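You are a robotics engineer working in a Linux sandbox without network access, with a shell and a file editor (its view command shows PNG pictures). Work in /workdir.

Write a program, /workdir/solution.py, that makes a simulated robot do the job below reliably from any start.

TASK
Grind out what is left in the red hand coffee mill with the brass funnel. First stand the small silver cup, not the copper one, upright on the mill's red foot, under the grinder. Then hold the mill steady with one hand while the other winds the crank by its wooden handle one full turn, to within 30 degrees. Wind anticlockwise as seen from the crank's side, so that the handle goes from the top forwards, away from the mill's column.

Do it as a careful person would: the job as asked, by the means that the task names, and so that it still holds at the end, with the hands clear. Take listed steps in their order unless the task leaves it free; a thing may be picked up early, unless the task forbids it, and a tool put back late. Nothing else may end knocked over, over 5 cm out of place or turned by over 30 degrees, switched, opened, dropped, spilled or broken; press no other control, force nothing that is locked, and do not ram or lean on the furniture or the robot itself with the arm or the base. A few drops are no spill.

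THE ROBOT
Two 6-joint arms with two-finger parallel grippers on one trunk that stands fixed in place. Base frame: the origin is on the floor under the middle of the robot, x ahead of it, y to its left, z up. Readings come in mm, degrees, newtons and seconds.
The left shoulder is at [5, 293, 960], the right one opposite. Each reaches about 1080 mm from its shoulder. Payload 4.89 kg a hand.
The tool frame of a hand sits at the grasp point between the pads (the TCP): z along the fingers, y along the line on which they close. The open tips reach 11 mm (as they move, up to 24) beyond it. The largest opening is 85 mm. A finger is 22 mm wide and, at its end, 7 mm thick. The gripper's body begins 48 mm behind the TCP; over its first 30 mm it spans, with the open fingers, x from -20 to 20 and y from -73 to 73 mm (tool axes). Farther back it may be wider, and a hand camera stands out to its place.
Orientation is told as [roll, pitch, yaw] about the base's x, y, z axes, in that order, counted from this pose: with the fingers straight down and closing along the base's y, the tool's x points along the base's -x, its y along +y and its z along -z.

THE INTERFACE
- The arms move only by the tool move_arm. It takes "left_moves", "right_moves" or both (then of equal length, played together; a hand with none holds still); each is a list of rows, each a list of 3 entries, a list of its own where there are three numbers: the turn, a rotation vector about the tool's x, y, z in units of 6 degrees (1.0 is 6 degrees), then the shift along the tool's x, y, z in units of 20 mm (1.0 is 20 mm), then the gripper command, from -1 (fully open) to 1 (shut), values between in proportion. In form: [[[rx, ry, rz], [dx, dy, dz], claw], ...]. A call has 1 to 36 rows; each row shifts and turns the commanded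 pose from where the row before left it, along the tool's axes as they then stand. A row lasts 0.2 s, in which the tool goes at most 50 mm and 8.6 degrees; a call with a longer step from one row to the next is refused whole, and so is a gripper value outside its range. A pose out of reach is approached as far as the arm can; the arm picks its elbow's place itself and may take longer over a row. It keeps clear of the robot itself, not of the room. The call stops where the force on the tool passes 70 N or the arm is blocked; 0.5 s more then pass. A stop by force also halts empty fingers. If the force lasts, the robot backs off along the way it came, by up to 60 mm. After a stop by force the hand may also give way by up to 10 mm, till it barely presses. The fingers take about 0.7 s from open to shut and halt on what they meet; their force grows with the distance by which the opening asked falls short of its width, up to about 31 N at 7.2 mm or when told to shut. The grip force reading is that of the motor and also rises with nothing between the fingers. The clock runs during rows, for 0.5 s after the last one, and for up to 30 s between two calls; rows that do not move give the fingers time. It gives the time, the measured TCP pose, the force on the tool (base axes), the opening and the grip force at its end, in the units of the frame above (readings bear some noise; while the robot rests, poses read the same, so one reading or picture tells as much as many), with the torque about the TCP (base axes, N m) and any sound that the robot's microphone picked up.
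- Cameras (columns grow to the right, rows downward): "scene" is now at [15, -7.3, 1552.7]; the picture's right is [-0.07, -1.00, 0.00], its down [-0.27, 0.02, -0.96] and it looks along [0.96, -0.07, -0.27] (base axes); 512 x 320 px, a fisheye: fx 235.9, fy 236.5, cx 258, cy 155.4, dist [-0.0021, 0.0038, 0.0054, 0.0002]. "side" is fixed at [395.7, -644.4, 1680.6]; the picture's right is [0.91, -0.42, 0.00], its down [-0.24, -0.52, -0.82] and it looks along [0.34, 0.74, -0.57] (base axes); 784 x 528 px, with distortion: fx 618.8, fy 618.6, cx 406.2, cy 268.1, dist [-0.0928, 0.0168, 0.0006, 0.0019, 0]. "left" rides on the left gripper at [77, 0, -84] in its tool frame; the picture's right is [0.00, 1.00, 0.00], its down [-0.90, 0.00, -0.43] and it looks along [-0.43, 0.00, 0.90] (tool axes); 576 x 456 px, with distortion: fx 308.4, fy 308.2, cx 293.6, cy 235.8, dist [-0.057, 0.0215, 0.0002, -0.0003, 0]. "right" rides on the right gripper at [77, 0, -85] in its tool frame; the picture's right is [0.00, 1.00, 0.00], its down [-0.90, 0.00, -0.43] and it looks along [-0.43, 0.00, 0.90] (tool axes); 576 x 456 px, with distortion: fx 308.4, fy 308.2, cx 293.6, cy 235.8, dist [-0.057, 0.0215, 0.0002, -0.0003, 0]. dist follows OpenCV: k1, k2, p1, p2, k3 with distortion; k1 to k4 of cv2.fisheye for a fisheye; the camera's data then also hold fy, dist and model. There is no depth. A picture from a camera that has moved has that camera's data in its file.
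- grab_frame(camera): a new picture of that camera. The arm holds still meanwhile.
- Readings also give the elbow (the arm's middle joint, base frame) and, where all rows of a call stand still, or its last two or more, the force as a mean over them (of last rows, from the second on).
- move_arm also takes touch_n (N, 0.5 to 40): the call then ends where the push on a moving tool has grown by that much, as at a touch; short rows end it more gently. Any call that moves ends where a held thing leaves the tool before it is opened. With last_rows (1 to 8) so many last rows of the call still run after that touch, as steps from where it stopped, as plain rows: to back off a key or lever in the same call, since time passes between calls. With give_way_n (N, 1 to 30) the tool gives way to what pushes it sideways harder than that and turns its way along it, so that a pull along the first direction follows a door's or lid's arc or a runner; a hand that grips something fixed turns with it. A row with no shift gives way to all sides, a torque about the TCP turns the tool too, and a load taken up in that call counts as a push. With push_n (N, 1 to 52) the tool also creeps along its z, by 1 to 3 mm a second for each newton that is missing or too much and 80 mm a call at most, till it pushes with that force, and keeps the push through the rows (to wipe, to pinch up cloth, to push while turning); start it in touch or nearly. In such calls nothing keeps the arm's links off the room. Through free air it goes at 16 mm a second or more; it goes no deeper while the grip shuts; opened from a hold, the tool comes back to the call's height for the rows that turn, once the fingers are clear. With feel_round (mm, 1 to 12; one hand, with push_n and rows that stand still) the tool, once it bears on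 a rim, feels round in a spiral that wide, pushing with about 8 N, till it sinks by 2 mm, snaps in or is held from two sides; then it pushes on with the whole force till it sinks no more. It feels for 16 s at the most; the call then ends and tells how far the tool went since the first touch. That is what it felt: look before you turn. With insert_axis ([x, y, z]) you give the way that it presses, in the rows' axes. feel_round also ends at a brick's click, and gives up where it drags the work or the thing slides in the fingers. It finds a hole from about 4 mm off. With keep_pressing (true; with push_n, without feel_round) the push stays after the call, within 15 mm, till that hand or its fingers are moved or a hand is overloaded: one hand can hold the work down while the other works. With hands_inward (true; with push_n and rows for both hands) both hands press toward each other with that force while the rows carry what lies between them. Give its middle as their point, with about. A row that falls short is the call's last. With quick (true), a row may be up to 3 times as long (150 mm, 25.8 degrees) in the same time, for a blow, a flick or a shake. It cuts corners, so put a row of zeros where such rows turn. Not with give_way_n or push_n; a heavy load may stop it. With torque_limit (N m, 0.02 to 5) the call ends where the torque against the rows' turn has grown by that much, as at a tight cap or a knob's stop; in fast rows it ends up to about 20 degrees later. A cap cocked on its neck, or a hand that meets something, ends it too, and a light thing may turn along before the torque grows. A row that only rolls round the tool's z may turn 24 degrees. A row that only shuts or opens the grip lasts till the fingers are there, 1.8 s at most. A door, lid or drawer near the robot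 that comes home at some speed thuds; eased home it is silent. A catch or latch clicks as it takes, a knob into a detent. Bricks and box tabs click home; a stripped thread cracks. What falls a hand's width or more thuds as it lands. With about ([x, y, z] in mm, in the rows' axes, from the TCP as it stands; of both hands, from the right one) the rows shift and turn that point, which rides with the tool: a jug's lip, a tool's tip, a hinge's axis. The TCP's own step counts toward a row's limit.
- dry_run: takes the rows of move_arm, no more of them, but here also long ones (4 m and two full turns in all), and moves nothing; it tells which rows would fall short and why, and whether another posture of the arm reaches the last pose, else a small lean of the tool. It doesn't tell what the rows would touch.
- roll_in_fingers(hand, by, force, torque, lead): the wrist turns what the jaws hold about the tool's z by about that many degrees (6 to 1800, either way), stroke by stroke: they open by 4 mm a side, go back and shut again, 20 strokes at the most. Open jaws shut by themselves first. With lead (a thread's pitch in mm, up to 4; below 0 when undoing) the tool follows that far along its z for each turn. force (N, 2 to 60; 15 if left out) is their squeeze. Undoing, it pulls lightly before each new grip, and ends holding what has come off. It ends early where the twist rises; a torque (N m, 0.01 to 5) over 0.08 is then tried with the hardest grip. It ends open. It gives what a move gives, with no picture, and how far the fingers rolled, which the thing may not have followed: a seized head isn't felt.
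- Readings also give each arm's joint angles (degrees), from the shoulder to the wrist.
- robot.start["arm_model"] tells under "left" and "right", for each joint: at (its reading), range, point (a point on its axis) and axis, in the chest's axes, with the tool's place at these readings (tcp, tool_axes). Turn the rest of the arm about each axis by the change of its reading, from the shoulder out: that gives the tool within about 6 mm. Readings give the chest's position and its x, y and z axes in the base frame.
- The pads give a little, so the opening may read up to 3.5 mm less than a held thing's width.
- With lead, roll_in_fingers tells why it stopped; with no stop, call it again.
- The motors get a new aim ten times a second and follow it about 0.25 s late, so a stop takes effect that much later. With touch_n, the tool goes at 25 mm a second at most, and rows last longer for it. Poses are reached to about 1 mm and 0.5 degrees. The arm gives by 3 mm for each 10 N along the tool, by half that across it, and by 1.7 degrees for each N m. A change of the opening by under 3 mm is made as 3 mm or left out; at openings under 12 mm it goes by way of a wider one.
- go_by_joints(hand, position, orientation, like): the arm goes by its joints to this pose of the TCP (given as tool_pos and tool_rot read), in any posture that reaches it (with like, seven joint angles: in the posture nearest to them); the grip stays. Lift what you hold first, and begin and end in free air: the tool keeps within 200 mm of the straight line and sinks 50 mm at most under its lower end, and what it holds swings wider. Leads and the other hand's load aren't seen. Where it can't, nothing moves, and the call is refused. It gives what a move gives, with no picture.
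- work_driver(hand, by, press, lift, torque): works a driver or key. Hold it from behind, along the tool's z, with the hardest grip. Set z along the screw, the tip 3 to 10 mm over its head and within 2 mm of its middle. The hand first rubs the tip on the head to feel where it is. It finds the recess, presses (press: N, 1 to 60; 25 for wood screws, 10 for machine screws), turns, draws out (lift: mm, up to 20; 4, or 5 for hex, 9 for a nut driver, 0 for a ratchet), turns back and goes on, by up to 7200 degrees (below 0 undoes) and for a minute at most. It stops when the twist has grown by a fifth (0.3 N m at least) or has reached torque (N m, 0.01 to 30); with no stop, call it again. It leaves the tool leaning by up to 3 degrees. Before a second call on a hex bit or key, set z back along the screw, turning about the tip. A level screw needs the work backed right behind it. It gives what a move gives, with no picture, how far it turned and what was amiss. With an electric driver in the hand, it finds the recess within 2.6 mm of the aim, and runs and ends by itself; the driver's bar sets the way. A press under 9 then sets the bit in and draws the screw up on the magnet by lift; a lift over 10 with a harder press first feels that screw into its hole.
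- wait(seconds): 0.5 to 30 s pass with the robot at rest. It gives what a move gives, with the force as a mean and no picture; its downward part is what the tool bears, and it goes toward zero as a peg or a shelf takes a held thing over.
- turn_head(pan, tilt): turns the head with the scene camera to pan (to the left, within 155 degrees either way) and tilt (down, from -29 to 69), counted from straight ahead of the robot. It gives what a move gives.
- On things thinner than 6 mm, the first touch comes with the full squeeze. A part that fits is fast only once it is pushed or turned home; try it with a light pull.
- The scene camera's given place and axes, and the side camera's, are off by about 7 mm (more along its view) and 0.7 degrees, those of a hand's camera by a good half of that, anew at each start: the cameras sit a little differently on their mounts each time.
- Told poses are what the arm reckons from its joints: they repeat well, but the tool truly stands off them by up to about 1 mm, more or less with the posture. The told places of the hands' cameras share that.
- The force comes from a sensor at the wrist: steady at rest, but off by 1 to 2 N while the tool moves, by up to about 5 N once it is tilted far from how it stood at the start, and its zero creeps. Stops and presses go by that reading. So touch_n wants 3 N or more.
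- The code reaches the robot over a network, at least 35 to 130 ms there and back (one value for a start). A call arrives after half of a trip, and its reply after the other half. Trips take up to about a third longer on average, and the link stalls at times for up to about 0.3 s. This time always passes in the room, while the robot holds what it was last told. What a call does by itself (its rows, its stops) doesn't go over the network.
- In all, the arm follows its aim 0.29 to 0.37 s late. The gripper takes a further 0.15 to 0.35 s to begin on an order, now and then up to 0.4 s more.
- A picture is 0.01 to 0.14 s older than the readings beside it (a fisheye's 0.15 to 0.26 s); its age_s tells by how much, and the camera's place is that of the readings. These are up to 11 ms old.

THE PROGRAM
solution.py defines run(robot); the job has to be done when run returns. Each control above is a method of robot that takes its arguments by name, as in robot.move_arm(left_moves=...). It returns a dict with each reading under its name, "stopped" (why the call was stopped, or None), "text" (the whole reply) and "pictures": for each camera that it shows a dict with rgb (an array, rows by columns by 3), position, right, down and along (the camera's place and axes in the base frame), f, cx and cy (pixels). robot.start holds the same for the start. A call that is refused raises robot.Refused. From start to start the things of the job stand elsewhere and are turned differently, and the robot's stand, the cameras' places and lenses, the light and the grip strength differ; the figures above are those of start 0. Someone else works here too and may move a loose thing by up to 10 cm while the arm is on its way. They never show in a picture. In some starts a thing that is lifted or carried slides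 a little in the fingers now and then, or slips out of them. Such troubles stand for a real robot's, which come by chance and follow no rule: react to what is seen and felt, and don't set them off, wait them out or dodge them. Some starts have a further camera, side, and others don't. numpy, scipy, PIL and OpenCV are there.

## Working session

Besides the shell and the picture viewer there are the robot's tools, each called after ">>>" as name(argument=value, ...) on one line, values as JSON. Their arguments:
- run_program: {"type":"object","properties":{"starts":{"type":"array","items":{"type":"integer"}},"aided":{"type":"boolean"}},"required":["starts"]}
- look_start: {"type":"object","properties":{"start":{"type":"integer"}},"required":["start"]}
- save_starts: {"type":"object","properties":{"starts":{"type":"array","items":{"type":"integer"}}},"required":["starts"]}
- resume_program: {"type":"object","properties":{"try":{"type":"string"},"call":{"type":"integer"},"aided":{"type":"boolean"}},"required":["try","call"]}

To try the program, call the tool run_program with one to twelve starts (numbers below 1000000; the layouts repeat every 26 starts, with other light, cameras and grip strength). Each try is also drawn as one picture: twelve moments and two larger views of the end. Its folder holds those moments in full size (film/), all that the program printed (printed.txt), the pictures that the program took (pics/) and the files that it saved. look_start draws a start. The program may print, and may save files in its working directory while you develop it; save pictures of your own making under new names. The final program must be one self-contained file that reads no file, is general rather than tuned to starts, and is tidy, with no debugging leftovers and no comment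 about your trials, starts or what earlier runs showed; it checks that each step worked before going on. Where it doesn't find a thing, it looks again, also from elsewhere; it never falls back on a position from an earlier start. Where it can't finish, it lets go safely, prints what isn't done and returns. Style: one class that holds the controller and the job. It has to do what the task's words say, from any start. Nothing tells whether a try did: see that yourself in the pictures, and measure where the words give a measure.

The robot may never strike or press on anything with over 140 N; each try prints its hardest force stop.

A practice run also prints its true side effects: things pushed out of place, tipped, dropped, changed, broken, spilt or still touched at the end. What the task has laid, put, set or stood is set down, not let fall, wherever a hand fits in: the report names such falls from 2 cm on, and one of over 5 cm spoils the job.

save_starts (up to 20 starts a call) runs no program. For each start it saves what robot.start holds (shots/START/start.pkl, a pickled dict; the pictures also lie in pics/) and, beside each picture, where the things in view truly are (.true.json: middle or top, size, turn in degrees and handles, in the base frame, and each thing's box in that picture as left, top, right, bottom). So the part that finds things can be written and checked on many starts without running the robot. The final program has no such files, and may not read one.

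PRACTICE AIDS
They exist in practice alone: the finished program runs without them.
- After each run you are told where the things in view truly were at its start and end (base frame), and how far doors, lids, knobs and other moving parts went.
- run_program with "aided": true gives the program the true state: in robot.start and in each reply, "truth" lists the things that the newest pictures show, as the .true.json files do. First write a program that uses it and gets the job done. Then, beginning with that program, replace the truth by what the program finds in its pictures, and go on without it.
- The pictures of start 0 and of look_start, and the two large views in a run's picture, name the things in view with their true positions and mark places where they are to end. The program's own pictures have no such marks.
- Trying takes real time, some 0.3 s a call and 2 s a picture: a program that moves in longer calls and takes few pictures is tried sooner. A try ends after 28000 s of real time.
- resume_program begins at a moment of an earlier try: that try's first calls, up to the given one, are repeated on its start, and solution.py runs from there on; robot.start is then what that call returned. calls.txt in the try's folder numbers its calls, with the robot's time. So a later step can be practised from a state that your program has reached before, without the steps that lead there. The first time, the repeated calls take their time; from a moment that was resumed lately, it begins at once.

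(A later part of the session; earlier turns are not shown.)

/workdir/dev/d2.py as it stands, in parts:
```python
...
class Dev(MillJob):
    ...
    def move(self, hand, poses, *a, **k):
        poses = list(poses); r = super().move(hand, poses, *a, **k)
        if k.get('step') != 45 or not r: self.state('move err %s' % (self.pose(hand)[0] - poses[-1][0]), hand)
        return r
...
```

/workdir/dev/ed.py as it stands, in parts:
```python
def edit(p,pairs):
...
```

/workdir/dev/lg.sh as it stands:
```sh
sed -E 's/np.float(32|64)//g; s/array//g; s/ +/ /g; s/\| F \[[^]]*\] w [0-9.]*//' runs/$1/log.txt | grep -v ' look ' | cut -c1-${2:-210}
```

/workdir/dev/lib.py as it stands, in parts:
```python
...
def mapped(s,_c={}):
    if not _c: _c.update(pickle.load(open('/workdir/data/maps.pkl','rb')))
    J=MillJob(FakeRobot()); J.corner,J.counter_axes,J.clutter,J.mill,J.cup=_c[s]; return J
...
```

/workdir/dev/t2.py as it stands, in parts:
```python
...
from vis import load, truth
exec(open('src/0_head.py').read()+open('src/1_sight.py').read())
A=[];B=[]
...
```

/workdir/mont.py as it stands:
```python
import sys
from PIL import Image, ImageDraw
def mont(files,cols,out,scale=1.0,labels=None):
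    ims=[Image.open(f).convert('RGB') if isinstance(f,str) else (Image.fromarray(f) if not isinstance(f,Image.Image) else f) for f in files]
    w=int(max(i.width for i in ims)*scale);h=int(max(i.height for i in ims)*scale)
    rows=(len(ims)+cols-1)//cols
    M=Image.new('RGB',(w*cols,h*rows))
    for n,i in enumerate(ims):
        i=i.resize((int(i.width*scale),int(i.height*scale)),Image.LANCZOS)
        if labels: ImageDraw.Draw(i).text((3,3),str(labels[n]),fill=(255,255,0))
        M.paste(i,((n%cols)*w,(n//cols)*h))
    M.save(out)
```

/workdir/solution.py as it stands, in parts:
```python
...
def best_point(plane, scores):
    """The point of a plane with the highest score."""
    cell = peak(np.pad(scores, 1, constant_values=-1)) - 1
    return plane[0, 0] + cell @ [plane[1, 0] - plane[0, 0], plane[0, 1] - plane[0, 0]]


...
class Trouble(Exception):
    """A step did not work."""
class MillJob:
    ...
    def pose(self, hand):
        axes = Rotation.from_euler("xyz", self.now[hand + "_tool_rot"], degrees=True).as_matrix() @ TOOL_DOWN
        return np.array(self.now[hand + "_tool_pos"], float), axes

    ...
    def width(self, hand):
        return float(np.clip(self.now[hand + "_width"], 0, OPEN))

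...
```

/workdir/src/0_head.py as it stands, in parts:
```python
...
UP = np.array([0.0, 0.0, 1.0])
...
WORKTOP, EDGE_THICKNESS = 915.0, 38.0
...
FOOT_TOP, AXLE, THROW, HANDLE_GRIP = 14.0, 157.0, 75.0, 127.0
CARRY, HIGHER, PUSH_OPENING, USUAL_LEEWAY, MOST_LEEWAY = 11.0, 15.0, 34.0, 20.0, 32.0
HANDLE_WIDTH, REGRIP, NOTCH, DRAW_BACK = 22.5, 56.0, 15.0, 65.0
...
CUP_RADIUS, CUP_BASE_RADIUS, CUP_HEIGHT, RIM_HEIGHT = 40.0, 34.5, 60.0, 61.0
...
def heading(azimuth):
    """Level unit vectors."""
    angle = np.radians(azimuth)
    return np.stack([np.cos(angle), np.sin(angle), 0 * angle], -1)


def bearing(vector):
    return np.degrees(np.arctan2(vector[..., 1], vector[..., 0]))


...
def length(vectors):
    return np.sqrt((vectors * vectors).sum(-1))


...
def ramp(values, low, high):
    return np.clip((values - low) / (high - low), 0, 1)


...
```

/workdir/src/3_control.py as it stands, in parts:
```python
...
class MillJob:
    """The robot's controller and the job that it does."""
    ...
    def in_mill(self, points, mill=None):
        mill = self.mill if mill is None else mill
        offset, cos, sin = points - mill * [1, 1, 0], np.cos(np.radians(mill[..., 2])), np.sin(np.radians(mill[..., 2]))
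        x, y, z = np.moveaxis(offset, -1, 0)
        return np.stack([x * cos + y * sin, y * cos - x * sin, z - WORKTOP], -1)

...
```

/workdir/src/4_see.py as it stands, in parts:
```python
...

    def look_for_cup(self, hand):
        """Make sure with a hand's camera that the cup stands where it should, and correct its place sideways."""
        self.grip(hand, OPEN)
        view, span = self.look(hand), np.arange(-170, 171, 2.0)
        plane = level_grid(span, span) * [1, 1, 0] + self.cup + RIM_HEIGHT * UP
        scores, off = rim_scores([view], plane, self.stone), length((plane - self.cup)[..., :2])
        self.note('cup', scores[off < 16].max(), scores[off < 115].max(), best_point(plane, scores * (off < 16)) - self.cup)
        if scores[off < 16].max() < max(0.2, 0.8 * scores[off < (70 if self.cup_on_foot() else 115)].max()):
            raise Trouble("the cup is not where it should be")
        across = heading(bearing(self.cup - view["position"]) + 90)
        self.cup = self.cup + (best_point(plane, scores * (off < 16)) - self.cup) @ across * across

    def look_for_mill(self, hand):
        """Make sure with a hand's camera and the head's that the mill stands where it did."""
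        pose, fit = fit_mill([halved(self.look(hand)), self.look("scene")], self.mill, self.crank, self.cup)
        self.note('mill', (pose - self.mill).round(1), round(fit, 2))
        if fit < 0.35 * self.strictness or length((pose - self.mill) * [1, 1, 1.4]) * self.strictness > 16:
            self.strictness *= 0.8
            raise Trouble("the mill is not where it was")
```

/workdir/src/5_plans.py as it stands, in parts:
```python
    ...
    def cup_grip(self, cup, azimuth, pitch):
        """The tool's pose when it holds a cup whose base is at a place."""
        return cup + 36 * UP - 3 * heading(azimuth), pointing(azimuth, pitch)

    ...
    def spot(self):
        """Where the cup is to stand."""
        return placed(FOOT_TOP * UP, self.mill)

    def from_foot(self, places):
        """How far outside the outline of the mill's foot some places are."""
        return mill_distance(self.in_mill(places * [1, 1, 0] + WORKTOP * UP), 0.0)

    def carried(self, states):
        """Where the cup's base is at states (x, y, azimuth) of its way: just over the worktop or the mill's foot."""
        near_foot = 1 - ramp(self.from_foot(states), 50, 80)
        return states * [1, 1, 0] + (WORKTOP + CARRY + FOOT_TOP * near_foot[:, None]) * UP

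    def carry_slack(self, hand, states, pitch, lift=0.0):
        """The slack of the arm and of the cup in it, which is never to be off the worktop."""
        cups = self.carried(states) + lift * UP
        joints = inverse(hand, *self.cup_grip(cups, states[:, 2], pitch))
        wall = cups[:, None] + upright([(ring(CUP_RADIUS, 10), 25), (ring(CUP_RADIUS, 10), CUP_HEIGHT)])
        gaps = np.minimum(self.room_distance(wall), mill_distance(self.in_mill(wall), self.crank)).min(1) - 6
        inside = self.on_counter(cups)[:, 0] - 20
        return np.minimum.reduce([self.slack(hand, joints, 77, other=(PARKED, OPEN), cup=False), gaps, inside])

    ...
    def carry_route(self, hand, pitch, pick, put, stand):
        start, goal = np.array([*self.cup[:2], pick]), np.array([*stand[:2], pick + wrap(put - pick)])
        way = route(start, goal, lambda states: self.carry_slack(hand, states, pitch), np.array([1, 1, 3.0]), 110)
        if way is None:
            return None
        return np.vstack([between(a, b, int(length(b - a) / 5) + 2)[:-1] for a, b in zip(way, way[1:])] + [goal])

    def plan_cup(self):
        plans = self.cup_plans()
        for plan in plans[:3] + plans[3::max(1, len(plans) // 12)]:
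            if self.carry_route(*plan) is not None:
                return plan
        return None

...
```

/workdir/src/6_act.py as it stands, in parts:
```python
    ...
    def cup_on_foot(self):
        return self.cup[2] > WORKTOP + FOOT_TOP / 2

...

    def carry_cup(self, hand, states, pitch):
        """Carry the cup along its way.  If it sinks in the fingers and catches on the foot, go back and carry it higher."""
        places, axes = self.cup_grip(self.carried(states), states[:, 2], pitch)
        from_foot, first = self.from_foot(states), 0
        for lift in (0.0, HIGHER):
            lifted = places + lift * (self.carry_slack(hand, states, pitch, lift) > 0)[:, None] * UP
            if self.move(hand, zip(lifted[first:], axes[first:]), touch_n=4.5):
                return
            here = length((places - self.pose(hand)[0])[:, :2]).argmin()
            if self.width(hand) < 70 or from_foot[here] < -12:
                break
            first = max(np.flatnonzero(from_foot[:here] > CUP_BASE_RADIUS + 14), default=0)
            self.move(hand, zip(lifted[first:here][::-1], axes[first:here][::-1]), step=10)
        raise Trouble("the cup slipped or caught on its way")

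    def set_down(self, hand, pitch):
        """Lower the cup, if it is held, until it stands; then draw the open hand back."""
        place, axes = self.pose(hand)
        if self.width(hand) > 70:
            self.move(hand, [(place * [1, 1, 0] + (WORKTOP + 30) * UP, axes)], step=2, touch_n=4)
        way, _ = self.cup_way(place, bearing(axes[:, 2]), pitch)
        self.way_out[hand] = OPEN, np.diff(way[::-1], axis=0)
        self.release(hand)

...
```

View /workdir/runs/029_start57/film.png

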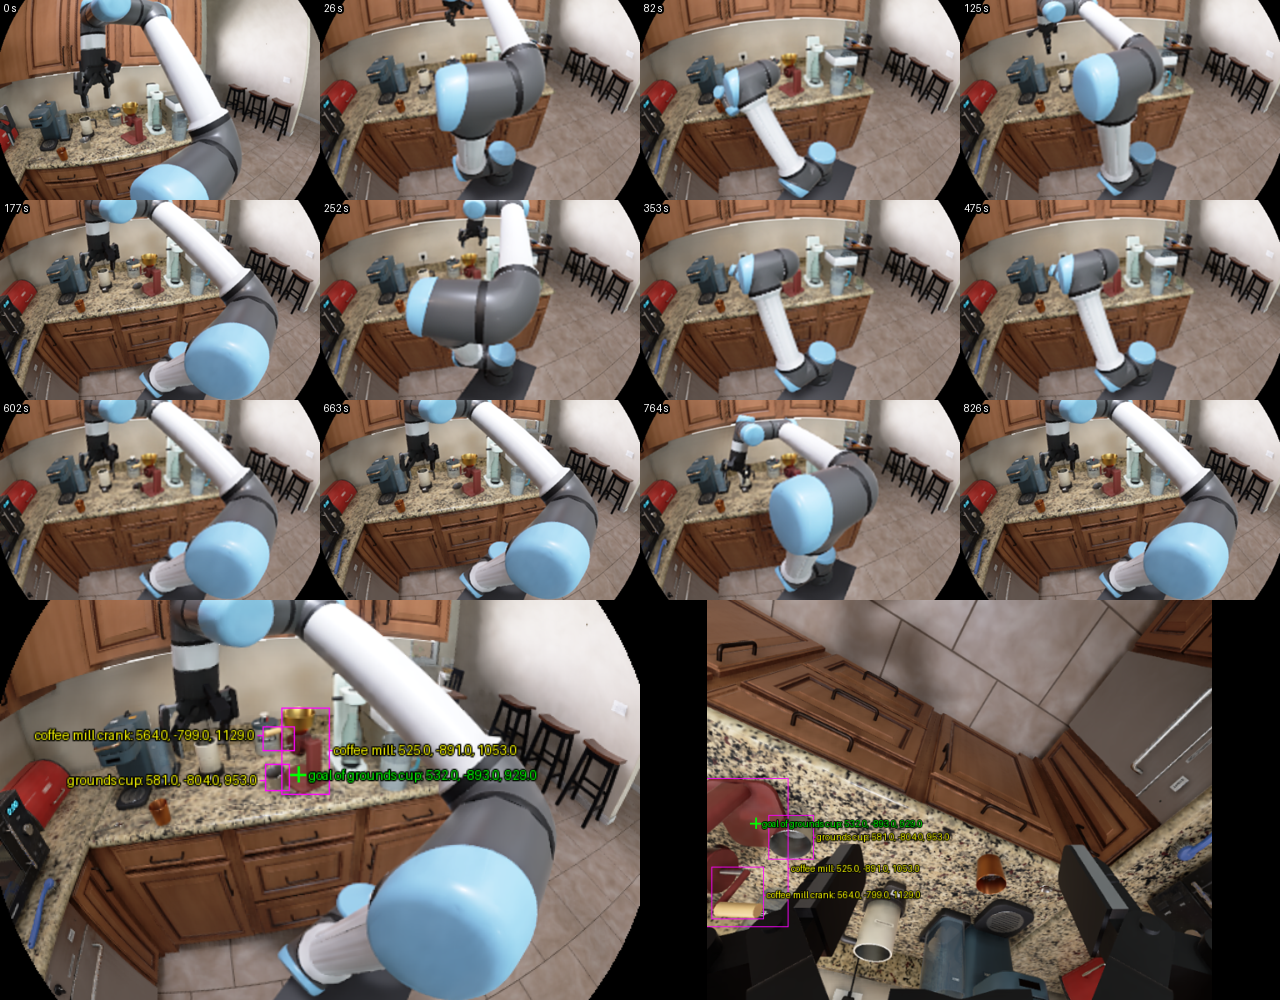

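```bash
cd /workdir; sh dev/lg.sh 029_start67 330 | sed -n 5,48p | grep -v "grip 85"; echo; sh dev/lg.sh 029_start61 330 | sed -n 5,24p | grep -v "grip 85"; cat dev/t36.py; cat dev/lib.py | head -60
```

```text
56.6 > plan_cup
56.6 ('left', 45.0, (-30.0), (-30.0), ([738.7, 366.5, 929. ]))
56.6 > fetch_cup left
73.8 cup 0.015801307 0.40481257 [-10.8 2. 61. ]
73.8 TROUBLE the cup is not where it should be
73.8 > take_stock
126.7 seen [770.2 348.5 242.1] 0.8189473684210526 4.0
126.7 on foot 0.02250205 on worktop 0.5851742
126.7 stock [770.2 348.5 242.1] [665.2 602.8 915. ] 0.0 [599.6 352.6 915. ] -0.16258966084184634
126.7 > plan_cup
126.7 ('left', 45.0, (-30.0), (-30.0), ([739. , 366.5, 929. ]))
126.7 > fetch_cup left
139.2 cup 0.39884868 0.39884868 [-0.6 2. 61. ]
142.9 move err [ 0.1 0.2 -0.7] left [624.4 628.3 950.3] F [-0.4 -1.9 3.4] T [0.38, 0.27, 0.15] w 85.2 0.1  CUP [667.0, 604.0, 945.0] 32.0 0 MILL [777.0, 345.0, 1053.0] -118.0 0 CR -0.0
145.5 move err [ 0.5 -0. 0.4] left [663.8 605.6 951.4] F [-1. -0.6 3.9] T [0.28, 0.26, 0.06] w 85.2 0.0  CUP [667.0, 604.0, 945.0] 32.0 0 MILL [777.0, 345.0, 1053.0] -118.0 0 CR -0.0
147.2 grip 66 left [663.7 605.6 951.5] F [-1. -0.5 4.4] T [0.24, 0.24, 0.02] w 76.8 29.0  CUP [667.0, 604.0, 945.0] 32.0 0 MILL [777.0, 345.0, 1053.0] -118.0 0 CR -0.0
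159.4 move err [-0.7 0.3 1.2] left [735.7 368.3 977.2] F [-0.3 -0.3 3.7] T [0.29, 0.4, -0.01] w 75.9 27.3  CUP [740.0, 366.0, 971.0] 33.0 1 MILL [777.0, 345.0, 1053.0] -118.0 0 CR -0.0
161.8 move err [ 0.3 -0.2 20.5] left [736. 368.1 965.5] F [-0.2 -1.1 4.7] T [0.33, 0.35, 0.1] w 75.9 27.3  stopped in row 9 (left hand): the force on the tool changed by as much as was asked; the c CUP [740.0, 366.0, 960.0] 33.0 1 MILL [777.0, 345.0, 1053.0] -118.0 0 CR -0.0
166.4 move err [ 0.4 -1.2 0.2] left [ 680.4 399.9 1035.7] F [ 0. -1.7 3.1] T [0.37, 0.28, 0.09] w 85.2 0.0  CUP [740.0, 366.0, 959.0] 33.0 0 MILL [777.0, 345.0, 1053.0] -118.0 0 CR 0.0
166.4 cup 0.39188668 0.39188668 [-1.3 0.7 61. ]
166.4 > push_cup left
168.0 grip 34 left [ 680.4 400. 1035.7] F [-0.7 -1.6 3.1] T [0.34, 0.21, 0.12] w 34.5 0.0  CUP [740.0, 366.0, 959.0] 33.0 0 MILL [777.0, 345.0, 1053.0] -118.0 0 CR 0.0
174.7 move err [-0.3 0.6 -0.6] left [723.6 375.7 969. ] F [-0.7 -0.9 3.5] T [0.28, 0.27, 0.07] w 34.5 0.1  CUP [772.0, 349.0, 959.0] 30.0 0 MILL [777.0, 345.0, 1053.0] -118.0 0 CR -0.0
174.7 grip 34 left [723.6 375.7 969. ] F [-0.7 -0.9 3.5] T [0.28, 0.27, 0.07] w 34.5 0.1  CUP [772.0, 349.0, 959.0] 30.0 0 MILL [777.0, 345.0, 1053.0] -118.0 0 CR -0.0
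176.7 move err [ 0. -0.3 -0.4] left [673.6 402.8 969. ] F [-0.3 -1.3 3.7] T [0.35, 0.29, 0.08] w 34.5 0.1  CUP [772.0, 349.0, 959.0] 30.0 0 MILL [777.0, 345.0, 1053.0] -118.0 0 CR -0.0
179.7 cup 0.40979126 0.40979126 [ 1.5 0.3 61. ]
179.7 [123. -59.] -24.0 89 38 81
179.7 > drag_mill
179.7 > approach left
205.7 mill [-0.9 0.9 -0.4] 0.8
209.1 move err [ 0.6 -0.7 0.1] left [ 749.6 359. 1057.1] F [-1.4 -0.1 5. ] T [0.33, 0.52, 0.03] w 85.2 0.0  CUP [772.0, 349.0, 959.0] 30.0 0 MILL [777.0, 345.0, 1053.0] -118.0 0 CR -0.0
211.1 grip 0 left [ 749.6 359.2 1057.1] F [-1.1 1.5 4.8] T [0.27, 0.44, -1.02] w 69.9 31.7  CUP [772.0, 349.0, 959.0] 30.0 0 MILL [777.0, 345.0, 1053.0] -118.0 0 CR 0.0
218.1 move err [2.6 0.6 0.3] left [ 721.5 370.3 1057.3] F [10.8 -3.7 5.3] T [0.67, 0.41, 0.24] w 69.9 31.8  CUP [746.0, 360.0, 959.0] 31.0 0 MILL [751.0, 356.0, 1053.0] -117.0 0 CR 0.0
218.1 want [740.1 358.4 242.1]
224.8 move err [1.6 1.8 0.2] left [ 690.3 381.4 1057.2] F [10.1 1.9 4.9] T [0.35, 0.49, 0.2] w 69.9 31.9  CUP [716.0, 370.0, 959.0] 31.0 0 MILL [721.0, 366.0, 1053.0] -117.0 0 CR 0.0

49.2 > plan_cup
49.2 ('right', 45.0, (-80.0), (-80.0), ([ 778.7, -831.7, 929. ]))
49.2 > fetch_cup right
64.9 cup 0.4362264 0.4362264 [ 2.6 -1.5 61. ]
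68.7 move err [ 0.6 -0.9 0.1] right [ 764.5 -559.5 951.1] F [-1. 2.9 0.6] T [-0.24, -0.2, 0.06] w 85.1 0.0  CUP [772.0, -608.0, 945.0] 1.0 0 MILL [781.0, -882.0, 1053.0] 137.0 0 CR -0.0
71.3 move err [-0.3 0.8 -0.3] right [ 771.4 -602.2 950.7] F [-0.9 2.5 0.3] T [-0.24, -0.19, 0.04] w 85.1 0.2  CUP [772.0, -608.0, 945.0] 1.0 0 MILL [781.0, -882.0, 1053.0] 137.0 0 CR -0.0
72.6 grip 66 right [ 771.5 -602.1 950.9] F [-0.6 2.7 0.4] T [-0.26, -0.19, 0.05] w 75.6 19.8  CUP [773.0, -608.0, 945.0] 2.0 0 MILL [781.0, -882.0, 1053.0] 137.0 0 CR -0.0
83.7 move err [1.6 1.7 0.5] right [ 779.8 -827. 976.5] F [-1. 2.7 -0.3] T [-0.22, -0.2, 0.05] w 75.6 20.4  CUP [781.0, -833.0, 971.0] 2.0 1 MILL [781.0, -882.0, 1053.0] 137.0 0 CR -0.0
85.9 move err [-0.4 0.2 20.1] right [ 779.4 -826.8 965.1] F [-1.1 2.6 1. ] T [-0.2, -0.23, 0.06] w 75.6 20.4  stopped in row 8 (right hand): the force on the tool changed by as much as was asked; the CUP [781.0, -833.0, 959.0] 2.0 0 MILL [781.0, -882.0, 1053.0] 137.0 0 CR -0.0
90.5 move err [ 1.1 0.1 -0.7] right [ 769.1 -762.7 1034.4] F [-0.7 2.6 -0.5] T [-0.31, -0.19, 0.01] w 85.1 0.1  CUP [781.0, -833.0, 959.0] 2.0 0 MILL [781.0, -882.0, 1053.0] 137.0 0 CR -0.0
90.5 cup 0.42585143 0.42585143 [ 2.2 -3.3 61. ]
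90.5 > push_cup right
92.3 grip 34 right [ 769. -762.6 1034.8] F [-0.6 2.5 -0.2] T [-0.27, -0.19, 0.01] w 33.7 0.0  CUP [781.0, -833.0, 959.0] 2.0 0 MILL [781.0, -882.0, 1053.0] 137.0 0 CR -0.0
98.5 move err [ 0.1 -0.4 -0.1] right [ 779.4 -824.5 969.5] F [-1. 2.9 0.4] T [-0.25, -0.2, 0.05] w 33.7 0.5  CUP [787.0, -878.0, 959.0] 4.0 0 MILL [781.0, -882.0, 1053.0] 137.0 0 CR -0.0
98.5 grip 34 right [ 779.4 -824.5 969.5] F [-1. 2.9 0.4] T [-0.25, -0.2, 0.05] w 33.7 0.5  CUP [787.0, -878.0, 959.0] 4.0 0 MILL [781.0, -882.0, 1053.0] 137.0 0 CR -0.0
100.6 move err [ 0. -0.4 0.3] right [ 770.3 -756.6 970.3] F [-0.4 2.1 0.5] T [-0.16, -0.14, 0.0] w 33.7 0.0  CUP [787.0, -878.0, 959.0] 4.0 0 MILL [781.0, -882.0, 1053.0] 137.0 0 CR 0.0
exec(open('/workdir/dev/lib.py').read())
MillJob.note=lambda *a:0
def show_drag(J,d):
    if d is None: print('   NO DRAG'); return
    c,hand,grip,legs=d; z=grip[1][:,2]
    print('   ->',round(c),hand,grip[0],f"az{bearing(z):.0f} p{np.degrees(np.arcsin(-z[2])):.0f}",[ (*J.on_counter(m)[:2].round().astype(int).tolist(),round(wrap(m[2]-bearing(J.counter_axes[:,0])))) for m in [J.mill,*legs[7::8]]],flush=True)
for s in map(int,sys.argv[1:]):
  J=mapped(s); t=time.time(); p=J.plan_cup(); print('==',s,p and (p[0],p[1],float(p[2]),float(p[3]),round(length(p[4]-J.spot()))),end=' '); J.cup=J.spot()
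  g=J.plan_grinding(J.mill); print(tell(g),flush=True)
  if g is None:
    d=J.plan_workplace((55, 75, 100, 135, 185), 12) or J.plan_workplace((27, 35, 45), 4); show_drag(J,d)
    if d is None: continue
    home=J.mill; J.mill=d[3][-1]; J.cup=J.spot(); print('   ',tell(J.plan_grinding(J.mill))); show_drag(J,J.plan_drag(home)); print('   %.0fs'%(time.time()-t))
import sys,time,pickle,glob; sys.path.insert(0,'/workdir/dev'); sys.path.insert(0,'/workdir')
from vis import load, truth
from mont import mont
open('/tmp/all.py','w').write(_src:=''.join(open(_f).read() for _f in sorted(glob.glob('/workdir/src/*.py'))))
exec(compile(_src,'/tmp/all.py','exec'))
np.set_printoptions(suppress=True,linewidth=200)
def survey(s):
    d=pickle.load(open(f'/workdir/data/s{s}.pkl','rb'))
    for v in d['views']: v['seen']=v['seen'].astype(np.float32)/255
    return d
def plane_of(d,step=2.,deep=(0,640)):
    D,A=np.meshgrid(np.arange(*deep,step),np.arange(-650,850,step),indexing='ij')
    return d['corner']+np.stack([D,A,0*D],-1)@d['axes'].T
def g8(x,lo=0,hi=1): return (np.dstack([ramp(np.asarray(x,float),lo,hi)]*3)*255).astype(np.uint8)
def calibrated(s):
    d=survey(s); e=pickle.load(open('/workdir/data/mounts.pkl','rb'))[s]
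    d['views']=[remounted(v,e[v['camera']]) for v in d['views']]; return d
def stones(d):
    return {c:np.median(np.vstack([sample(hues(v),project(v,plane_of(d,20,(30,400)))) [sample(v['seen'],project(v,plane_of(d,20,(30,400))))>.9] for v in d['views'] if v['camera']==c]),0) for c in {v['camera'] for v in d['views']}}
class FakeRobot:
    class Refused(Exception): pass
    def __init__(s):
        s.start={}
        for h in HANDS:
            a=forward(h,PARKED); s.start[h+'_tool_pos']=a['place']; s.start[h+'_tool_rot']=Rotation.from_matrix(a['axes']@TOOL_DOWN).as_euler('xyz',degrees=True); s.start[h+'_width']=85.
def offline(s):
    d=calibrated(s); J=MillJob(FakeRobot()); J.corner=d['corner']; J.counter_axes=d['axes']; J.stone=stones(d)
    T,C=truth(s); J.mill=T; J.cup=np.array([*C,915.]); return J,d
def map_picture(J):
    occ=J.clutter<0; H=np.where(occ.any(-1),occ.shape[-1]-occ[...,::-1].argmax(-1),0)*CELL
    im=cv2.applyColorMap((H/450*255).astype(np.uint8),cv2.COLORMAP_JET)[...,::-1].copy(); im[H==0]=200; im[(H>0)&~occ[...,0]]//=2
    im=cv2.resize(im,None,fx=3,fy=3,interpolation=cv2.INTER_NEAREST)
    px=lambda P: np.round(((J.on_counter(P)-MAP_FROM)[:,1::-1]/CELL+.5)*3).astype(np.int32)
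    for so in mill_solids(J.mill,0)+[CUP+J.cup]: cv2.polylines(im,[cv2.convexHull(px(so))],True,(0,0,0))
    return im[::-1,::-1]
def mapped(s,_c={}):
    if not _c: _c.update(pickle.load(open('/workdir/data/maps.pkl','rb')))
    J=MillJob(FakeRobot()); J.corner,J.counter_axes,J.clutter,J.mill,J.cup=_c[s]; return J
def tell(plan):
    if plan is None: return 'NONE'
    c,h,hold,steps=plan; z=hold[1][:,2]
    t=f"{c:.0f} {h} hold {hold[0].round()} az{bearing(z):.0f} p{np.degrees(np.arcsin(-z[2])):.0f} w{hold[3]} |"
    for k,g in itertools.groupby(steps,key=lambda s:s[0]):
        g=list(g)
        if k==0: t+=f" {g[0][1][0]:.0f}-{g[-1][1][0]:.0f}(ψ{wrap(g[0][1][1]-g[0][1][0]):.0f} β{g[0][1][2]:.0f})"
        if k==2: t+=' *'
    return t
def tried(run):
    d=pickle.load(open(glob.glob(f'/workdir/runs/{run}/state.pkl')[0],'rb'))
    for v in d['views']: v['seen']=v['seen'].astype(np.float32)/255
    J=MillJob(FakeRobot())
    for k in d:
        if k!='views': setattr(J,k,d[k])
    return J,[remounted(v,J.mounts[v['camera']]) for v in d['views']]
def overlay(v,solids,zoom=1,around=None,size=150):
    im=cv2.resize(v['rgb'],None,fx=zoom,fy=zoom,interpolation=cv2.INTER_CUBIC)
    for so in solids: cv2.polylines(im,[cv2.convexHull(np.round(((project(v,so)+.5)*zoom-.5)*16).clip(-2e5,2e5).astype(np.int32))],True,(0,255,0),1,cv2.LINE_AA,4)
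    if around is not None:
        c=(project(v,around)*zoom).astype(int); im=np.pad(im,((size*2,)*2,(size*2,)*2,(0,0)))[c[1]+size:c[1]+3*size,c[0]+size:c[0]+3*size]
    return im
```

```bash
cd /workdir; cat > dev/t50.py <<'EOF'
exec(open('/workdir/dev/lib.py').read())
MillJob.note=lambda *a:0
for s in range(26):
    J=mapped(s); p=J.plan_cup()
    if p is None: print(s,None); continue
    st=J.carry_route(*p); ff=J.from_foot(st); near=ff<45
    print(s,p[0],p[1],float(p[2]),float(p[3]),round(length(p[4]-J.spot())),'stand',J.in_mill(p[4])[:2].round(),' '.join(f"{f:.0f}:{max([l for l in (0,5,10,15,20) if all(J.carry_slack(p[0],st[i:i+1],p[1],k)[0]>0 for k in range(0,l+1,5))],default=-1)}" for i,f in enumerate(ff) if near[i] and (i%2==0 or i==len(ff)-1)),flush=True)
EOF
python dev/t50.py
```

```text
0 left 45.0 10.0 0.0 36 stand [  0. -36.] 39:20 29:20 20:20 11:20 3:20 -3:20 -6:20 -9:20 -14:20 -14:20 -14:20 -14:15 -14:10 -14:10
1 left 45.0 -70.0 -80.0 36 stand [  4. -36.] 38:20 29:20 20:20 11:20 3:20 -4:20 -8:20 -7:20 -5:20 -3:20 -1:20 0:20 2:20 4:20 -6:20 -14:20 -14:15 -14:10 -14:10 -14:10
2 left 45.0 -40.0 -50.0 46 stand [ 37. -27.] 42:20 32:20 22:20 12:20 2:20 -8:20 -14:20 -14:20 -14:15 -14:15 -14:10
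3 left 45.0 -70.0 -80.0 36 stand [ -1. -36.] 35:20 25:20 16:20 6:20 -4:20 -14:20 -14:20 -14:10 -14:10 -14:10
4 right 45.0 -80.0 -80.0 56 stand [ 50. -24.] 45:20 36:20 26:20 17:20 8:20 -1:20 -11:20 -14:20 -14:15
5 right 36.0 -70.0 -120.0 56 stand [ 55. -11.] 38:20 29:20 20:20 11:20 2:20 -7:20 -14:20 -14:15
6 left 45.0 -70.0 -70.0 46 stand [ 21. -41.] 36:20 27:20 17:20 8:20 -2:20 -11:20 -14:20 -14:20 -14:15 -14:10 -14:10
7 left 45.0 20.0 -50.0 46 stand [ 38. -26.] 41:20 31:20 22:20 12:20 3:20 -6:20 -14:20 -14:20 -14:20 -14:20 -14:15 -14:10
8 left 45.0 0.0 -50.0 36 stand [  0. -36.] 41:20 33:20 25:20 18:20 12:20 5:20 -2:20 -9:20 -14:20 -14:15 -14:10 -14:10 -14:10
9 right 45.0 -80.0 -80.0 46 stand [ 37. -27.] 42:20 33:20 23:20 14:20 5:20 -3:20 -10:20 -14:20 -14:20 -14:15 -14:10
10 left 45.0 -10.0 -90.0 36 stand [  6. -36.] 41:20 33:20 25:20 17:20 9:20 2:20 -6:20 -14:20 -14:20 -14:10 -14:10 -14:10 -14:10
11 right 45.0 -40.0 -40.0 46 stand [ 33. -32.] 39:20 30:20 20:20 10:20 1:20 -9:20 -14:20 -14:20 -14:15 -14:10 -14:10
12 left 45.0 30.0 -40.0 46 stand [ 35. -29.] 41:20 31:20 22:20 12:20 2:20 -7:20 -14:20 -14:20 -14:20 -14:15 -14:10
13 left 45.0 -30.0 -30.0 36 stand [  2. -36.] 38:20 29:20 19:20 10:20 2:20 -6:20 -12:20 -14:20 -14:20 -14:20 -14:10 -14:10 -14:10
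14 left 45.0 -10.0 -10.0 36 stand [  2. -36.] 40:20 32:20 24:15 16:20 8:20 0:20 -8:20 -14:20 -14:15 -14:15 -14:15 -14:10 -14:10 -14:10 -14:10
15 left 45.0 -30.0 -30.0 36 stand [ -1. -36.] 39:20 29:20 20:20 10:20 0:20 -9:20 -14:20 -14:20 -14:20 -14:20 -14:10 -14:10 -14:10
16 left 45.0 -40.0 -40.0 36 stand [ -0. -36.] 40:20 31:20 22:20 13:20 5:20 -2:20 -10:20 -14:20 -14:20 -14:15 -14:10 -14:10 -14:10
17 left 45.0 -30.0 -80.0 36 stand [  5. -36.] 44:20 34:20 24:20 14:20 5:20 -5:20 -14:20 -14:20 -14:10 -14:10 -14:10
18 left 45.0 -30.0 -50.0 36 stand [  4. -36.] 45:20 37:20 30:20 24:20 20:20 17:20 14:20 12:20 10:20 7:20 2:20 -8:20 -14:20 -14:20 -14:15 -14:10 -14:10
19 left 45.0 -70.0 -70.0 46 stand [ 16. -43.] 42:20 33:20 25:20 16:20 7:20 -2:20 -10:20 -14:20 -14:20 -14:20 -14:10 -14:10
20 left 45.0 -30.0 -30.0 36 stand [ -1. -36.] 40:20 31:20 22:20 14:20 6:20 -2:20 -9:20 -14:20 -14:20 -14:10 -14:10 -14:10
21 left 45.0 -30.0 -50.0 36 stand [  2. -36.] 42:20 37:20 31:20 26:20 19:20 10:20 1:20 -8:20 -14:20 -14:15 -14:10 -14:10 -14:10
22 left 45.0 60.0 -30.0 46 stand [ 36. -29.] 41:20 31:20 22:20 12:20 2:20 -7:20 -14:20 -14:20 -14:15 -14:10 -14:10
23 left 45.0 -10.0 -80.0 46 stand [ 37. -27.] 37:20 28:20 20:20 11:20 3:20 -5:20 -13:20 -14:20 -14:15 -14:10
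24 left 45.0 -50.0 -50.0 36 stand [ -0. -36.] 40:20 30:20 20:20 10:20 1:20 -9:20 -14:20 -14:15 -14:10 -14:10
25 left 45.0 10.0 -90.0 46 stand [ 41. -22.] 43:20 35:20 27:20 19:20 11:20 2:20 -6:20 -14:20 -14:20 -14:15 -14:10
```

```bash
cd /workdir; cat > /tmp/e1.py <<'EOF'
exec(open('dev/ed.py').read())
edit('0_head.py',[("CARRY, HIGHER, PUSH_OPENING, USUAL_LEEWAY, MOST_LEEWAY = 11.0, 15.0, 34.0, 20.0, 32.0","CARRY, PUSH_OPENING, USUAL_LEEWAY, MOST_LEEWAY = 11.0, 34.0, 20.0, 32.0")])
edit('4_see.py',[("""        if fit < 0.35 * self.strictness or length((pose - self.mill) * [1, 1, 1.4]) * self.strictness > 16:
            self.strictness *= 0.8
            raise Trouble("the mill is not where it was")
""","""        self.insist(min(fit / 0.35, 16 / (length((pose - self.mill) * [1, 1, 1.4]) + 1e-3)), "the mill is not where it was")
"""),
("""    def look_for_cup(self, hand):
""","""    def insist(self, match, complaint):
        \"\"\"Call for a new survey where a close look matches the last one by less than 1; the next look may match less.\"\"\"
        if match < self.strictness:
            self.strictness = max(0.8 * self.strictness, 0.4)
            raise Trouble(complaint)

    def look_for_cup(self, hand):
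"""),
(("""        if scores[off < 16].max() < max(0.2, 0.8""","""    def look_for_mill"""),
"""        match = scores[off < 16].max() / max(0.2, 0.8 * scores[off < (70 if self.cup_on_foot() else 115)].max())
        self.insist(match, "the cup is not where it should be")
        if match >= 1:
            across = heading(bearing(self.cup - view["position"]) + 90)
            self.cup = self.cup + (best_point(plane, scores * (off < 16)) - self.cup) @ across * across

""")])
edit('5_plans.py',[("""    def carried(self, states):
        \"\"\"Where the cup's base is at states (x, y, azimuth) of its way: just over the worktop or the mill's foot.\"\"\"
        near_foot = 1 - ramp(self.from_foot(states), 50, 80)
        return states * [1, 1, 0] + (WORKTOP + CARRY + FOOT_TOP * near_foot[:, None]) * UP
""","""    def carried(self, states, lift):
        \"\"\"Where the cup's base is at states (x, y, azimuth): just over the worktop, or lift higher than that over the foot.\"\"\"
        near_foot = 1 - ramp(self.from_foot(states), 50, 80)
        return states * [1, 1, 0] + (WORKTOP + CARRY + (FOOT_TOP + lift) * near_foot[:, None]) * UP
"""),("self.carried(states) + lift * UP","self.carried(states, lift)")])
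edit('6_act.py',[(("""    def carry_cup(""","""    def set_down("""),"""    def carry_cup(self, hand, states, pitch):
        \"\"\"Carry the cup along its way, well over the foot's edge; if it catches all the same, take it clear of the foot.\"\"\"
        lifts = np.max([lift * (self.carry_slack(hand, states, pitch, lift) > 0) for lift in (5, 10, 15)], 0)
        places, axes = self.cup_grip(self.carried(states, lifts[:, None]), states[:, 2], pitch)
        if self.move(hand, zip(places, axes), touch_n=4.5):
            return
        if self.width(hand) > 70:
            here = length((places - self.pose(hand)[0])[:, :2]).argmin()
            clear = max(np.flatnonzero(self.from_foot(states[:here]) > CUP_RADIUS + 20), default=0)
            self.move(hand, zip(places[clear:here][::-1], axes[clear:here][::-1]), step=10)
        raise Trouble("the cup slipped or caught on its way")

""")])
EOF
python /tmp/e1.py; cat src/*.py dev/d2.py > solution.py; python -c "import solution"; sed -n 50,72p runs/029_start57/calls.txt | cut -c1-150; grep -n "carried(" dev/*.py src/*.py
```

```text
50 117.6 s move_arm
51 117.6 s grab_frame
52 122.0 s move_arm
53 122.0 s grab_frame
54 124.8 s move_arm
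55 124.8 s grab_frame
56 127.2 s move_arm
57 127.3 s grab_frame
58 130.2 s move_arm
59 130.3 s grab_frame
60 132.7 s move_arm
61 132.7 s grab_frame
62 136.3 s move_arm
63 136.3 s grab_frame
64 139.9 s move_arm
65 139.9 s grab_frame
66 142.5 s move_arm
67 142.6 s grab_frame
68 144.7 s move_arm
69 144.8 s grab_frame
70 148.2 s move_arm
71 148.2 s grab_frame
72 153.0 s move_arm
src/5_plans.py:45:    def carried(self, states, lift):
src/5_plans.py:52:        cups = self.carried(states, lift)
src/6_act.py:34:        places, axes = self.cup_grip(self.carried(states, lifts[:, None]), states[:, 2], pitch)
```

```bash
cd /workdir; sed -n 72,84p runs/029_start57/calls.txt | cut -c1-150; grep -n "look\|stock" runs/029_start57/log.txt | sed -n 26,40p | cut -c1-100
```

```text
72 153.0 s move_arm
73 153.1 s grab_frame
74 157.8 s move_arm
75 160.0 s move_arm
76 172.2 s move_arm
77 172.2 s grab_frame
78 177.3 s move_arm
79 177.4 s grab_frame
80 181.6 s move_arm
81 181.6 s grab_frame
82 184.4 s move_arm
83 184.4 s grab_frame
84 186.8 s move_arm
46:142.5 look 22 right
47:144.7 look 23 right
48:148.2 look 24 right
49:153.0 look 25 right
52:160.0 stock [ 532.6 -893.    71.4] [ 583.3 -799.7  915. ] 0.0 [ 381.1 -751.5  915. ] -44.90575852
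58:172.2 look 26 right
61:172.2 > take_stock
62:177.3 look 27 scene
63:181.6 look 28 right
64:184.4 look 29 right
65:186.8 look 30 right
66:189.8 look 31 right
67:192.3 look 32 right
68:195.9 look 33 right
69:199.5 look 34 right
```

>>> resume_program(try="029_start57", call=75, aided=true)

```text
start 57: the program ran to its end; ended at 1082 s after 351 calls; force stops 0; side effects: none; picture: runs/030_start57/film.png
truly, at the start (base frame, mm): grounds cup middle [779.0, -612.0, 945.0], turned 77.0 degrees; coffee mill foot top [532.0, -893.0, 929.0], turned 71.0 degrees; coffee mill middle [525.0, -891.0, 1053.0], turned 71.0 degrees; coffee mill crank middle [564.0, -799.0, 1129.0], turned to -0.0 degrees (shut 0.0, open 360.0)
truly, at the end (base frame, mm): grounds cup middle [549.0, -906.0, 959.0], turned -10.0 degrees; coffee mill foot top [539.0, -894.0, 929.0], turned 70.0 degrees; coffee mill middle [532.0, -891.0, 1053.0], turned 70.0 degrees; coffee mill crank middle [573.0, -800.0, 1129.0], turned to 360.6 degrees (shut 0.0, open 360.0); waffle iron dial middle [603.0, 448.0, 955.0], turned to 0.0 degrees (shut 0.0, open 90.0)
truly, parts that move: coffee mill crank turns from 0 (shut) to 360 (open) degrees: -0 at the start, -0.8 to 360.6 on the way, 360.6 at the end; waffle iron dial turns from 0 (shut) to 90 (open) degrees: 0 at the start, 0 to 0 on the way, 0 at the end; brewer lid turns from 0 (shut) to 95 (open) degrees: -0 at the start, -0 to -0 on the way, -0 at the end; fizz button slides from 0 (shut) to 2 (open) mm: -0 at the start, -0 to -0 on the way, -0 at the end; soda maker head slides from 0 (shut) to 41 (open) mm: 0.7 at the start, 0.7 to 0.7 on the way, 0.7 at the end; ice maker lid turns from 0 (shut) to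 92 (open) degrees: -0 at the start, -0 to -0 on the way, -0 at the end; frother button slides from 0 (shut) to 2 (open) mm: -0 at the start, -0 to -0 on the way, -0 at the end; pod cabinet drawer slides from 0 (shut) to 420 (open) mm: 0 at the start, 0 to 0 on the way, 0 at the end
Trouble: the cup is not where it should be
Trouble: the cup slipped or caught on its way
Trouble: the cup is not where it should be
```

```bash
cd /workdir; sh dev/lg.sh 030_start57 330 | grep -v "grip 85 right \[ 38" | sed -E 's/MILL.*//; s/the force on the tool changed by as much as was asked//' | head -75
```

```text
160.0 > take_stock
211.6 seen [ 532.5 -893.1 71.3] 0.7358193277310925 -2.0
211.6 on foot 0.030489916 on worktop 0.44436726
211.6 stock [ 532.5 -893.1 71.3] [ 583.4 -800. 915. ] 0.0 [ 381.1 -751.5 915. ] -44.90575852355499
211.6 > plan_cup
211.6 ('right', 36.0, (-120.0), (-120.0), ([ 560.5, -844.6, 929. ]))
211.6 > fetch_cup right
229.4 grip 85 right [ 616.1 -742.2 1021.3] F [ 0.3 -0.1 1.1] T [0.02, 0.01, 0.0] w 85.3 0.0  CUP [581.0, -804.0, 953.0] -6.0 16 
229.4 cup 0.16721906 0.16721906 [ 0.8 13. 61. ]
229.4 TROUBLE the cup is not where it should be
229.4 > take_stock
277.0 seen [ 532.5 -893.1 71.4] 0.7399905793688177 -2.0
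277.0 on foot 0.029499233 on worktop 0.4106569
277.0 stock [ 532.5 -893.1 71.4] [ 583.5 -799.8 915. ] 0.0 [ 381.1 -751.5 915. ] -44.90575852355499
277.0 > plan_cup
277.0 ('right', 36.0, (-120.0), (-120.0), ([ 560.5, -844.6, 929. ]))
277.0 > fetch_cup right
289.4 grip 85 right [ 616.7 -740.3 1019.9] F [0. 0.3 1.4] T [0.02, -0.04, 0.06] w 85.3 0.0  CUP [581.0, -804.0, 953.0] -6.0 16 
289.4 cup 0.16895552 0.16895552 [ 0. 12.6 61. ]
293.1 move err [ 0.6 -0.4 0.1] right [ 608.1 -758.6 951.1] F [0.5 0. 1.8] T [0.08, -0.01, -0.02] w 85.3 0.1  CUP [581.0, -804.0, 953.0] -6.0 16 
295.6 move err [ 0.9 -0.2 0.2] right [ 585.9 -797.4 951.2] F [1. 0.4 0.9] T [-0.03, 0.07, -0.04] w 85.3 0.0  CUP [581.0, -804.0, 953.0] -6.0 16 
297.8 grip 66 right [ 585.5 -797.6 951.3] F [0.8 0.7 1.1] T [-0.03, 0.02, -0.01] w 73.3 36.0  CUP [582.0, -805.0, 955.0] -7.0 16 
302.2 move err [ 4.8 11.4 -0.9] right [ 566.8 -830.6 990.1] F [ 0.3 -0.7 -2.1] T [0.17, -0.05, -0.01] w 73.3 35.7  stopped in row 13 (right hand): ; the CUP [563.0, -838.0, 994.0] -7.0 16 
304.5 move err [ 0.2 -0.2 0.8] right [ 585.2 -797.4 991.8] F [ 0.1 -0.2 0.5] T [0.06, -0.03, 0.01] w 73.3 35.5  CUP [582.0, -805.0, 995.0] -7.0 16 
310.0 move err [0.9 1.8 5.1] right [ 586.1 -795.6 950.1] F [-0.1 0.4 1.7] T [0.07, -0.1, 0.06] w 72.5 33.1  stopped in row 24 (right hand): ; the CUP [582.0, -804.0, 956.0] -6.0 17 
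311.4 grip 85 right [ 586.1 -795.7 950.1] F [-0.1 -0.4 1.4] T [0.08, -0.05, 0.01] w 85.3 0.1  CUP [581.0, -804.0, 953.0] -6.0 16 
314.7 move err [-0.3 -0.1 0.4] right [ 618.5 -739.5 1020.5] F [0.2 0.4 0.8] T [-0.05, 0.01, 0.02] w 85.3 0.1  CUP [581.0, -804.0, 953.0] -6.0 16 
314.7 TROUBLE the cup slipped or caught on its way
314.7 > take_stock
362.2 seen [ 532.6 -893.2 71.5] 0.7291666666666666 -2.0
362.2 on foot 0.02957764 on worktop 0.40686765
362.2 stock [ 532.6 -893.2 71.5] [ 583.2 -798.9 915. ] 0.0 [ 381.1 -751.5 915. ] -44.90575852355499
362.2 > plan_cup
362.2 ('right', 36.0, (-120.0), (-120.0), ([ 560.6, -844.7, 929. ]))
362.2 > fetch_cup right
374.5 grip 85 right [ 616.6 -740.6 1020.6] F [ 0.7 -0.3 1.2] T [0.05, 0.03, -0.07] w 85.3 0.1  CUP [581.0, -804.0, 953.0] -6.0 16 
374.5 cup 0.15045732 0.16659404 [ 0. 11.2 61. ]
374.5 TROUBLE the cup is not where it should be
374.5 > take_stock
421.9 seen [ 532.6 -893.1 71.5] 0.7321681624940954 -2.0
421.9 on foot 0.028011145 on worktop 0.41693762
421.9 stock [ 532.6 -893.1 71.5] [ 583. -798.7 915. ] 0.0 [ 381.1 -751.5 915. ] -44.90575852355499
421.9 > plan_cup
421.9 ('right', 36.0, (-120.0), (-120.0), ([ 560.6, -844.6, 929. ]))
421.9 > fetch_cup right
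434.9 grip 85 right [ 614.5 -740.3 1019.1] F [ 0.6 -0.1 1.4] T [0.06, 0.0, -0.03] w 85.3 0.1  CUP [581.0, -804.0, 953.0] -6.0 16 
434.9 cup 0.1559769 0.15774421 [ 0.1 11.4 61. ]
438.6 move err [-0.4 -0.7 0.3] right [ 606.6 -757.8 951.3] F [0. 0.2 1.7] T [0.06, -0.06, 0.03] w 85.3 0.0  CUP [581.0, -804.0, 953.0] -6.0 16 
441.1 move err [0.6 0.6 0.1] right [ 585.1 -795.5 951.1] F [0.3 0.5 1.2] T [-0.02, 0.0, 0.02] w 85.3 0.0  CUP [581.0, -804.0, 953.0] -6.0 16 
443.3 grip 66 right [ 584.6 -795.7 951.4] F [0.7 1.2 1.7] T [-0.02, -0.03, 0.03] w 72.9 32.2  CUP [581.0, -804.0, 955.0] -8.0 15 
447.9 move err [-0.5 -0.1 -0.7] right [ 561.6 -842.1 990.3] F [ 0.3 0.9 -2.9] T [0.08, -0.1, 0.03] w 72.9 32.0  CUP [558.0, -851.0, 993.0] -8.0 15 
451.8 move err [-0.2 -1.1 18.7] right [ 561.4 -843.2 963.7] F [ 0.3 -0.3 2.2] T [0.08, -0.06, 0.01] w 72.9 32.3  stopped in row 17 (right hand): ; the CUP [558.0, -852.0, 967.0] -8.0 15 
453.1 grip 85 right [ 561.4 -843.2 963.7] F [0.1 0.1 1.5] T [0.05, -0.05, 0.03] w 84.8 0.1  CUP [556.0, -854.0, 959.0] -8.0 0 
456.5 move err [ 0.7 0.7 -0.6] right [ 594.4 -786.1 1033.1] F [0. 0.4 0.8] T [-0.04, -0.02, 0.03] w 84.8 0.0  CUP [556.0, -854.0, 959.0] -8.0 0 
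456.5 grip 85 right [ 594.4 -786.1 1033.1] F [0. 0.4 0.8] T [-0.04, -0.02, 0.03] w 84.8 0.0  CUP [556.0, -854.0, 959.0] -8.0 0 
456.5 cup 0.36218283 0.36218283 [-3.1 -3.3 61. ]
456.5 > push_cup right
458.1 grip 34 right [ 594.1 -786. 1033.5] F [0.4 0.1 0.9] T [-0.02, 0.02, -0.02] w 34.0 0.1  CUP [556.0, -854.0, 959.0] -8.0 0 
465.9 move err [ 0.4 -0.3 0.4] right [ 559.4 -845.6 967.3] F [-0.2 0.3 1.2] T [0.02, -0.04, 0.04] w 34.0 0.1  CUP [533.0, -895.0, 959.0] -11.0 0 
465.9 grip 34 right [ 559.4 -845.6 967.3] F [-0.2 0.3 1.2] T [0.02, -0.04, 0.04] w 34.0 0.1  CUP [533.0, -895.0, 959.0] -11.0 0 
468.2 move err [ 0.7 0.4 -0.7] right [ 597.2 -776.7 966.2] F [0. 0.1 1.3] T [0.03, -0.05, 0.01] w 34.0 0.2  CUP [533.0, -895.0, 959.0] -11.0 0 
469.9 grip 85 right [ 597.1 -776.7 966.1] F [-0.2 -0.1 0.9] T [0.01, -0.04, 0.02] w 84.8 0.1  CUP [533.0, -895.0, 959.0] -11.0 0 
471.7 grip 85 right [ 587.2 -793.7 1035.2] F [0.5 0.1 1.3] T [0.03, 0.01, -0.03] w 84.8 0.1  CUP [533.0, -895.0, 959.0] -11.0 0 
471.7 cup 0.33834884 0.33834884 [ 1.2 5.5 61. ]
471.7 [ 84. 318.] 36.0 85 118 160
471.7 > drag_mill
471.7 > approach right
498.7 grip 54 right [ 587.2 -793.7 1035.1] F [-0.2 0.2 1.7] T [0.08, -0.08, 0.05] w 54.0 0.2  CUP [533.0, -895.0, 959.0] -11.0 0 
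503.0 mill [-0.2 2.3 1. ] 0.82
506.5 move err [-0.8 -0.1 -0.1] right [ 461.3 -851.7 1014.9] F [ 0.2 -0.1 1.8] T [0.11, -0.03, -0.02] w 54.0 0.1  CUP [533.0, -895.0, 959.0] -11.0 0 
508.7 grip 0 right [ 460.4 -851.6 1014.7] F [-5.5 2.8 1.6] T [0.03, -0.19, -0.07] w 32.8 37.0  CUP [533.0, -895.0, 959.0] -11.0 0 
518.8 move err [-0.4 1.8 0.4] right [ 448.7 -886.8 1015.4] F [-2.7 6.8 1.5] T [0.11, -0.06, -1.09] w 33.2 37.0  CUP [531.0, -908.0, 959.0] 5.0 0 
518.8 want [ 529.2 -905.2 90.3]
528.7 move err [-0.9 0.3 1.1] right [ 450.7 -927.1 1016.1] F [-5.4 6.6 1.3] T [0.1, -0.22, -0.92] w 33.2 36.9  CUP [535.0, -919.0, 959.0] 24.0 0 
528.7 want [ 532.8 -917.4 109. ]
```

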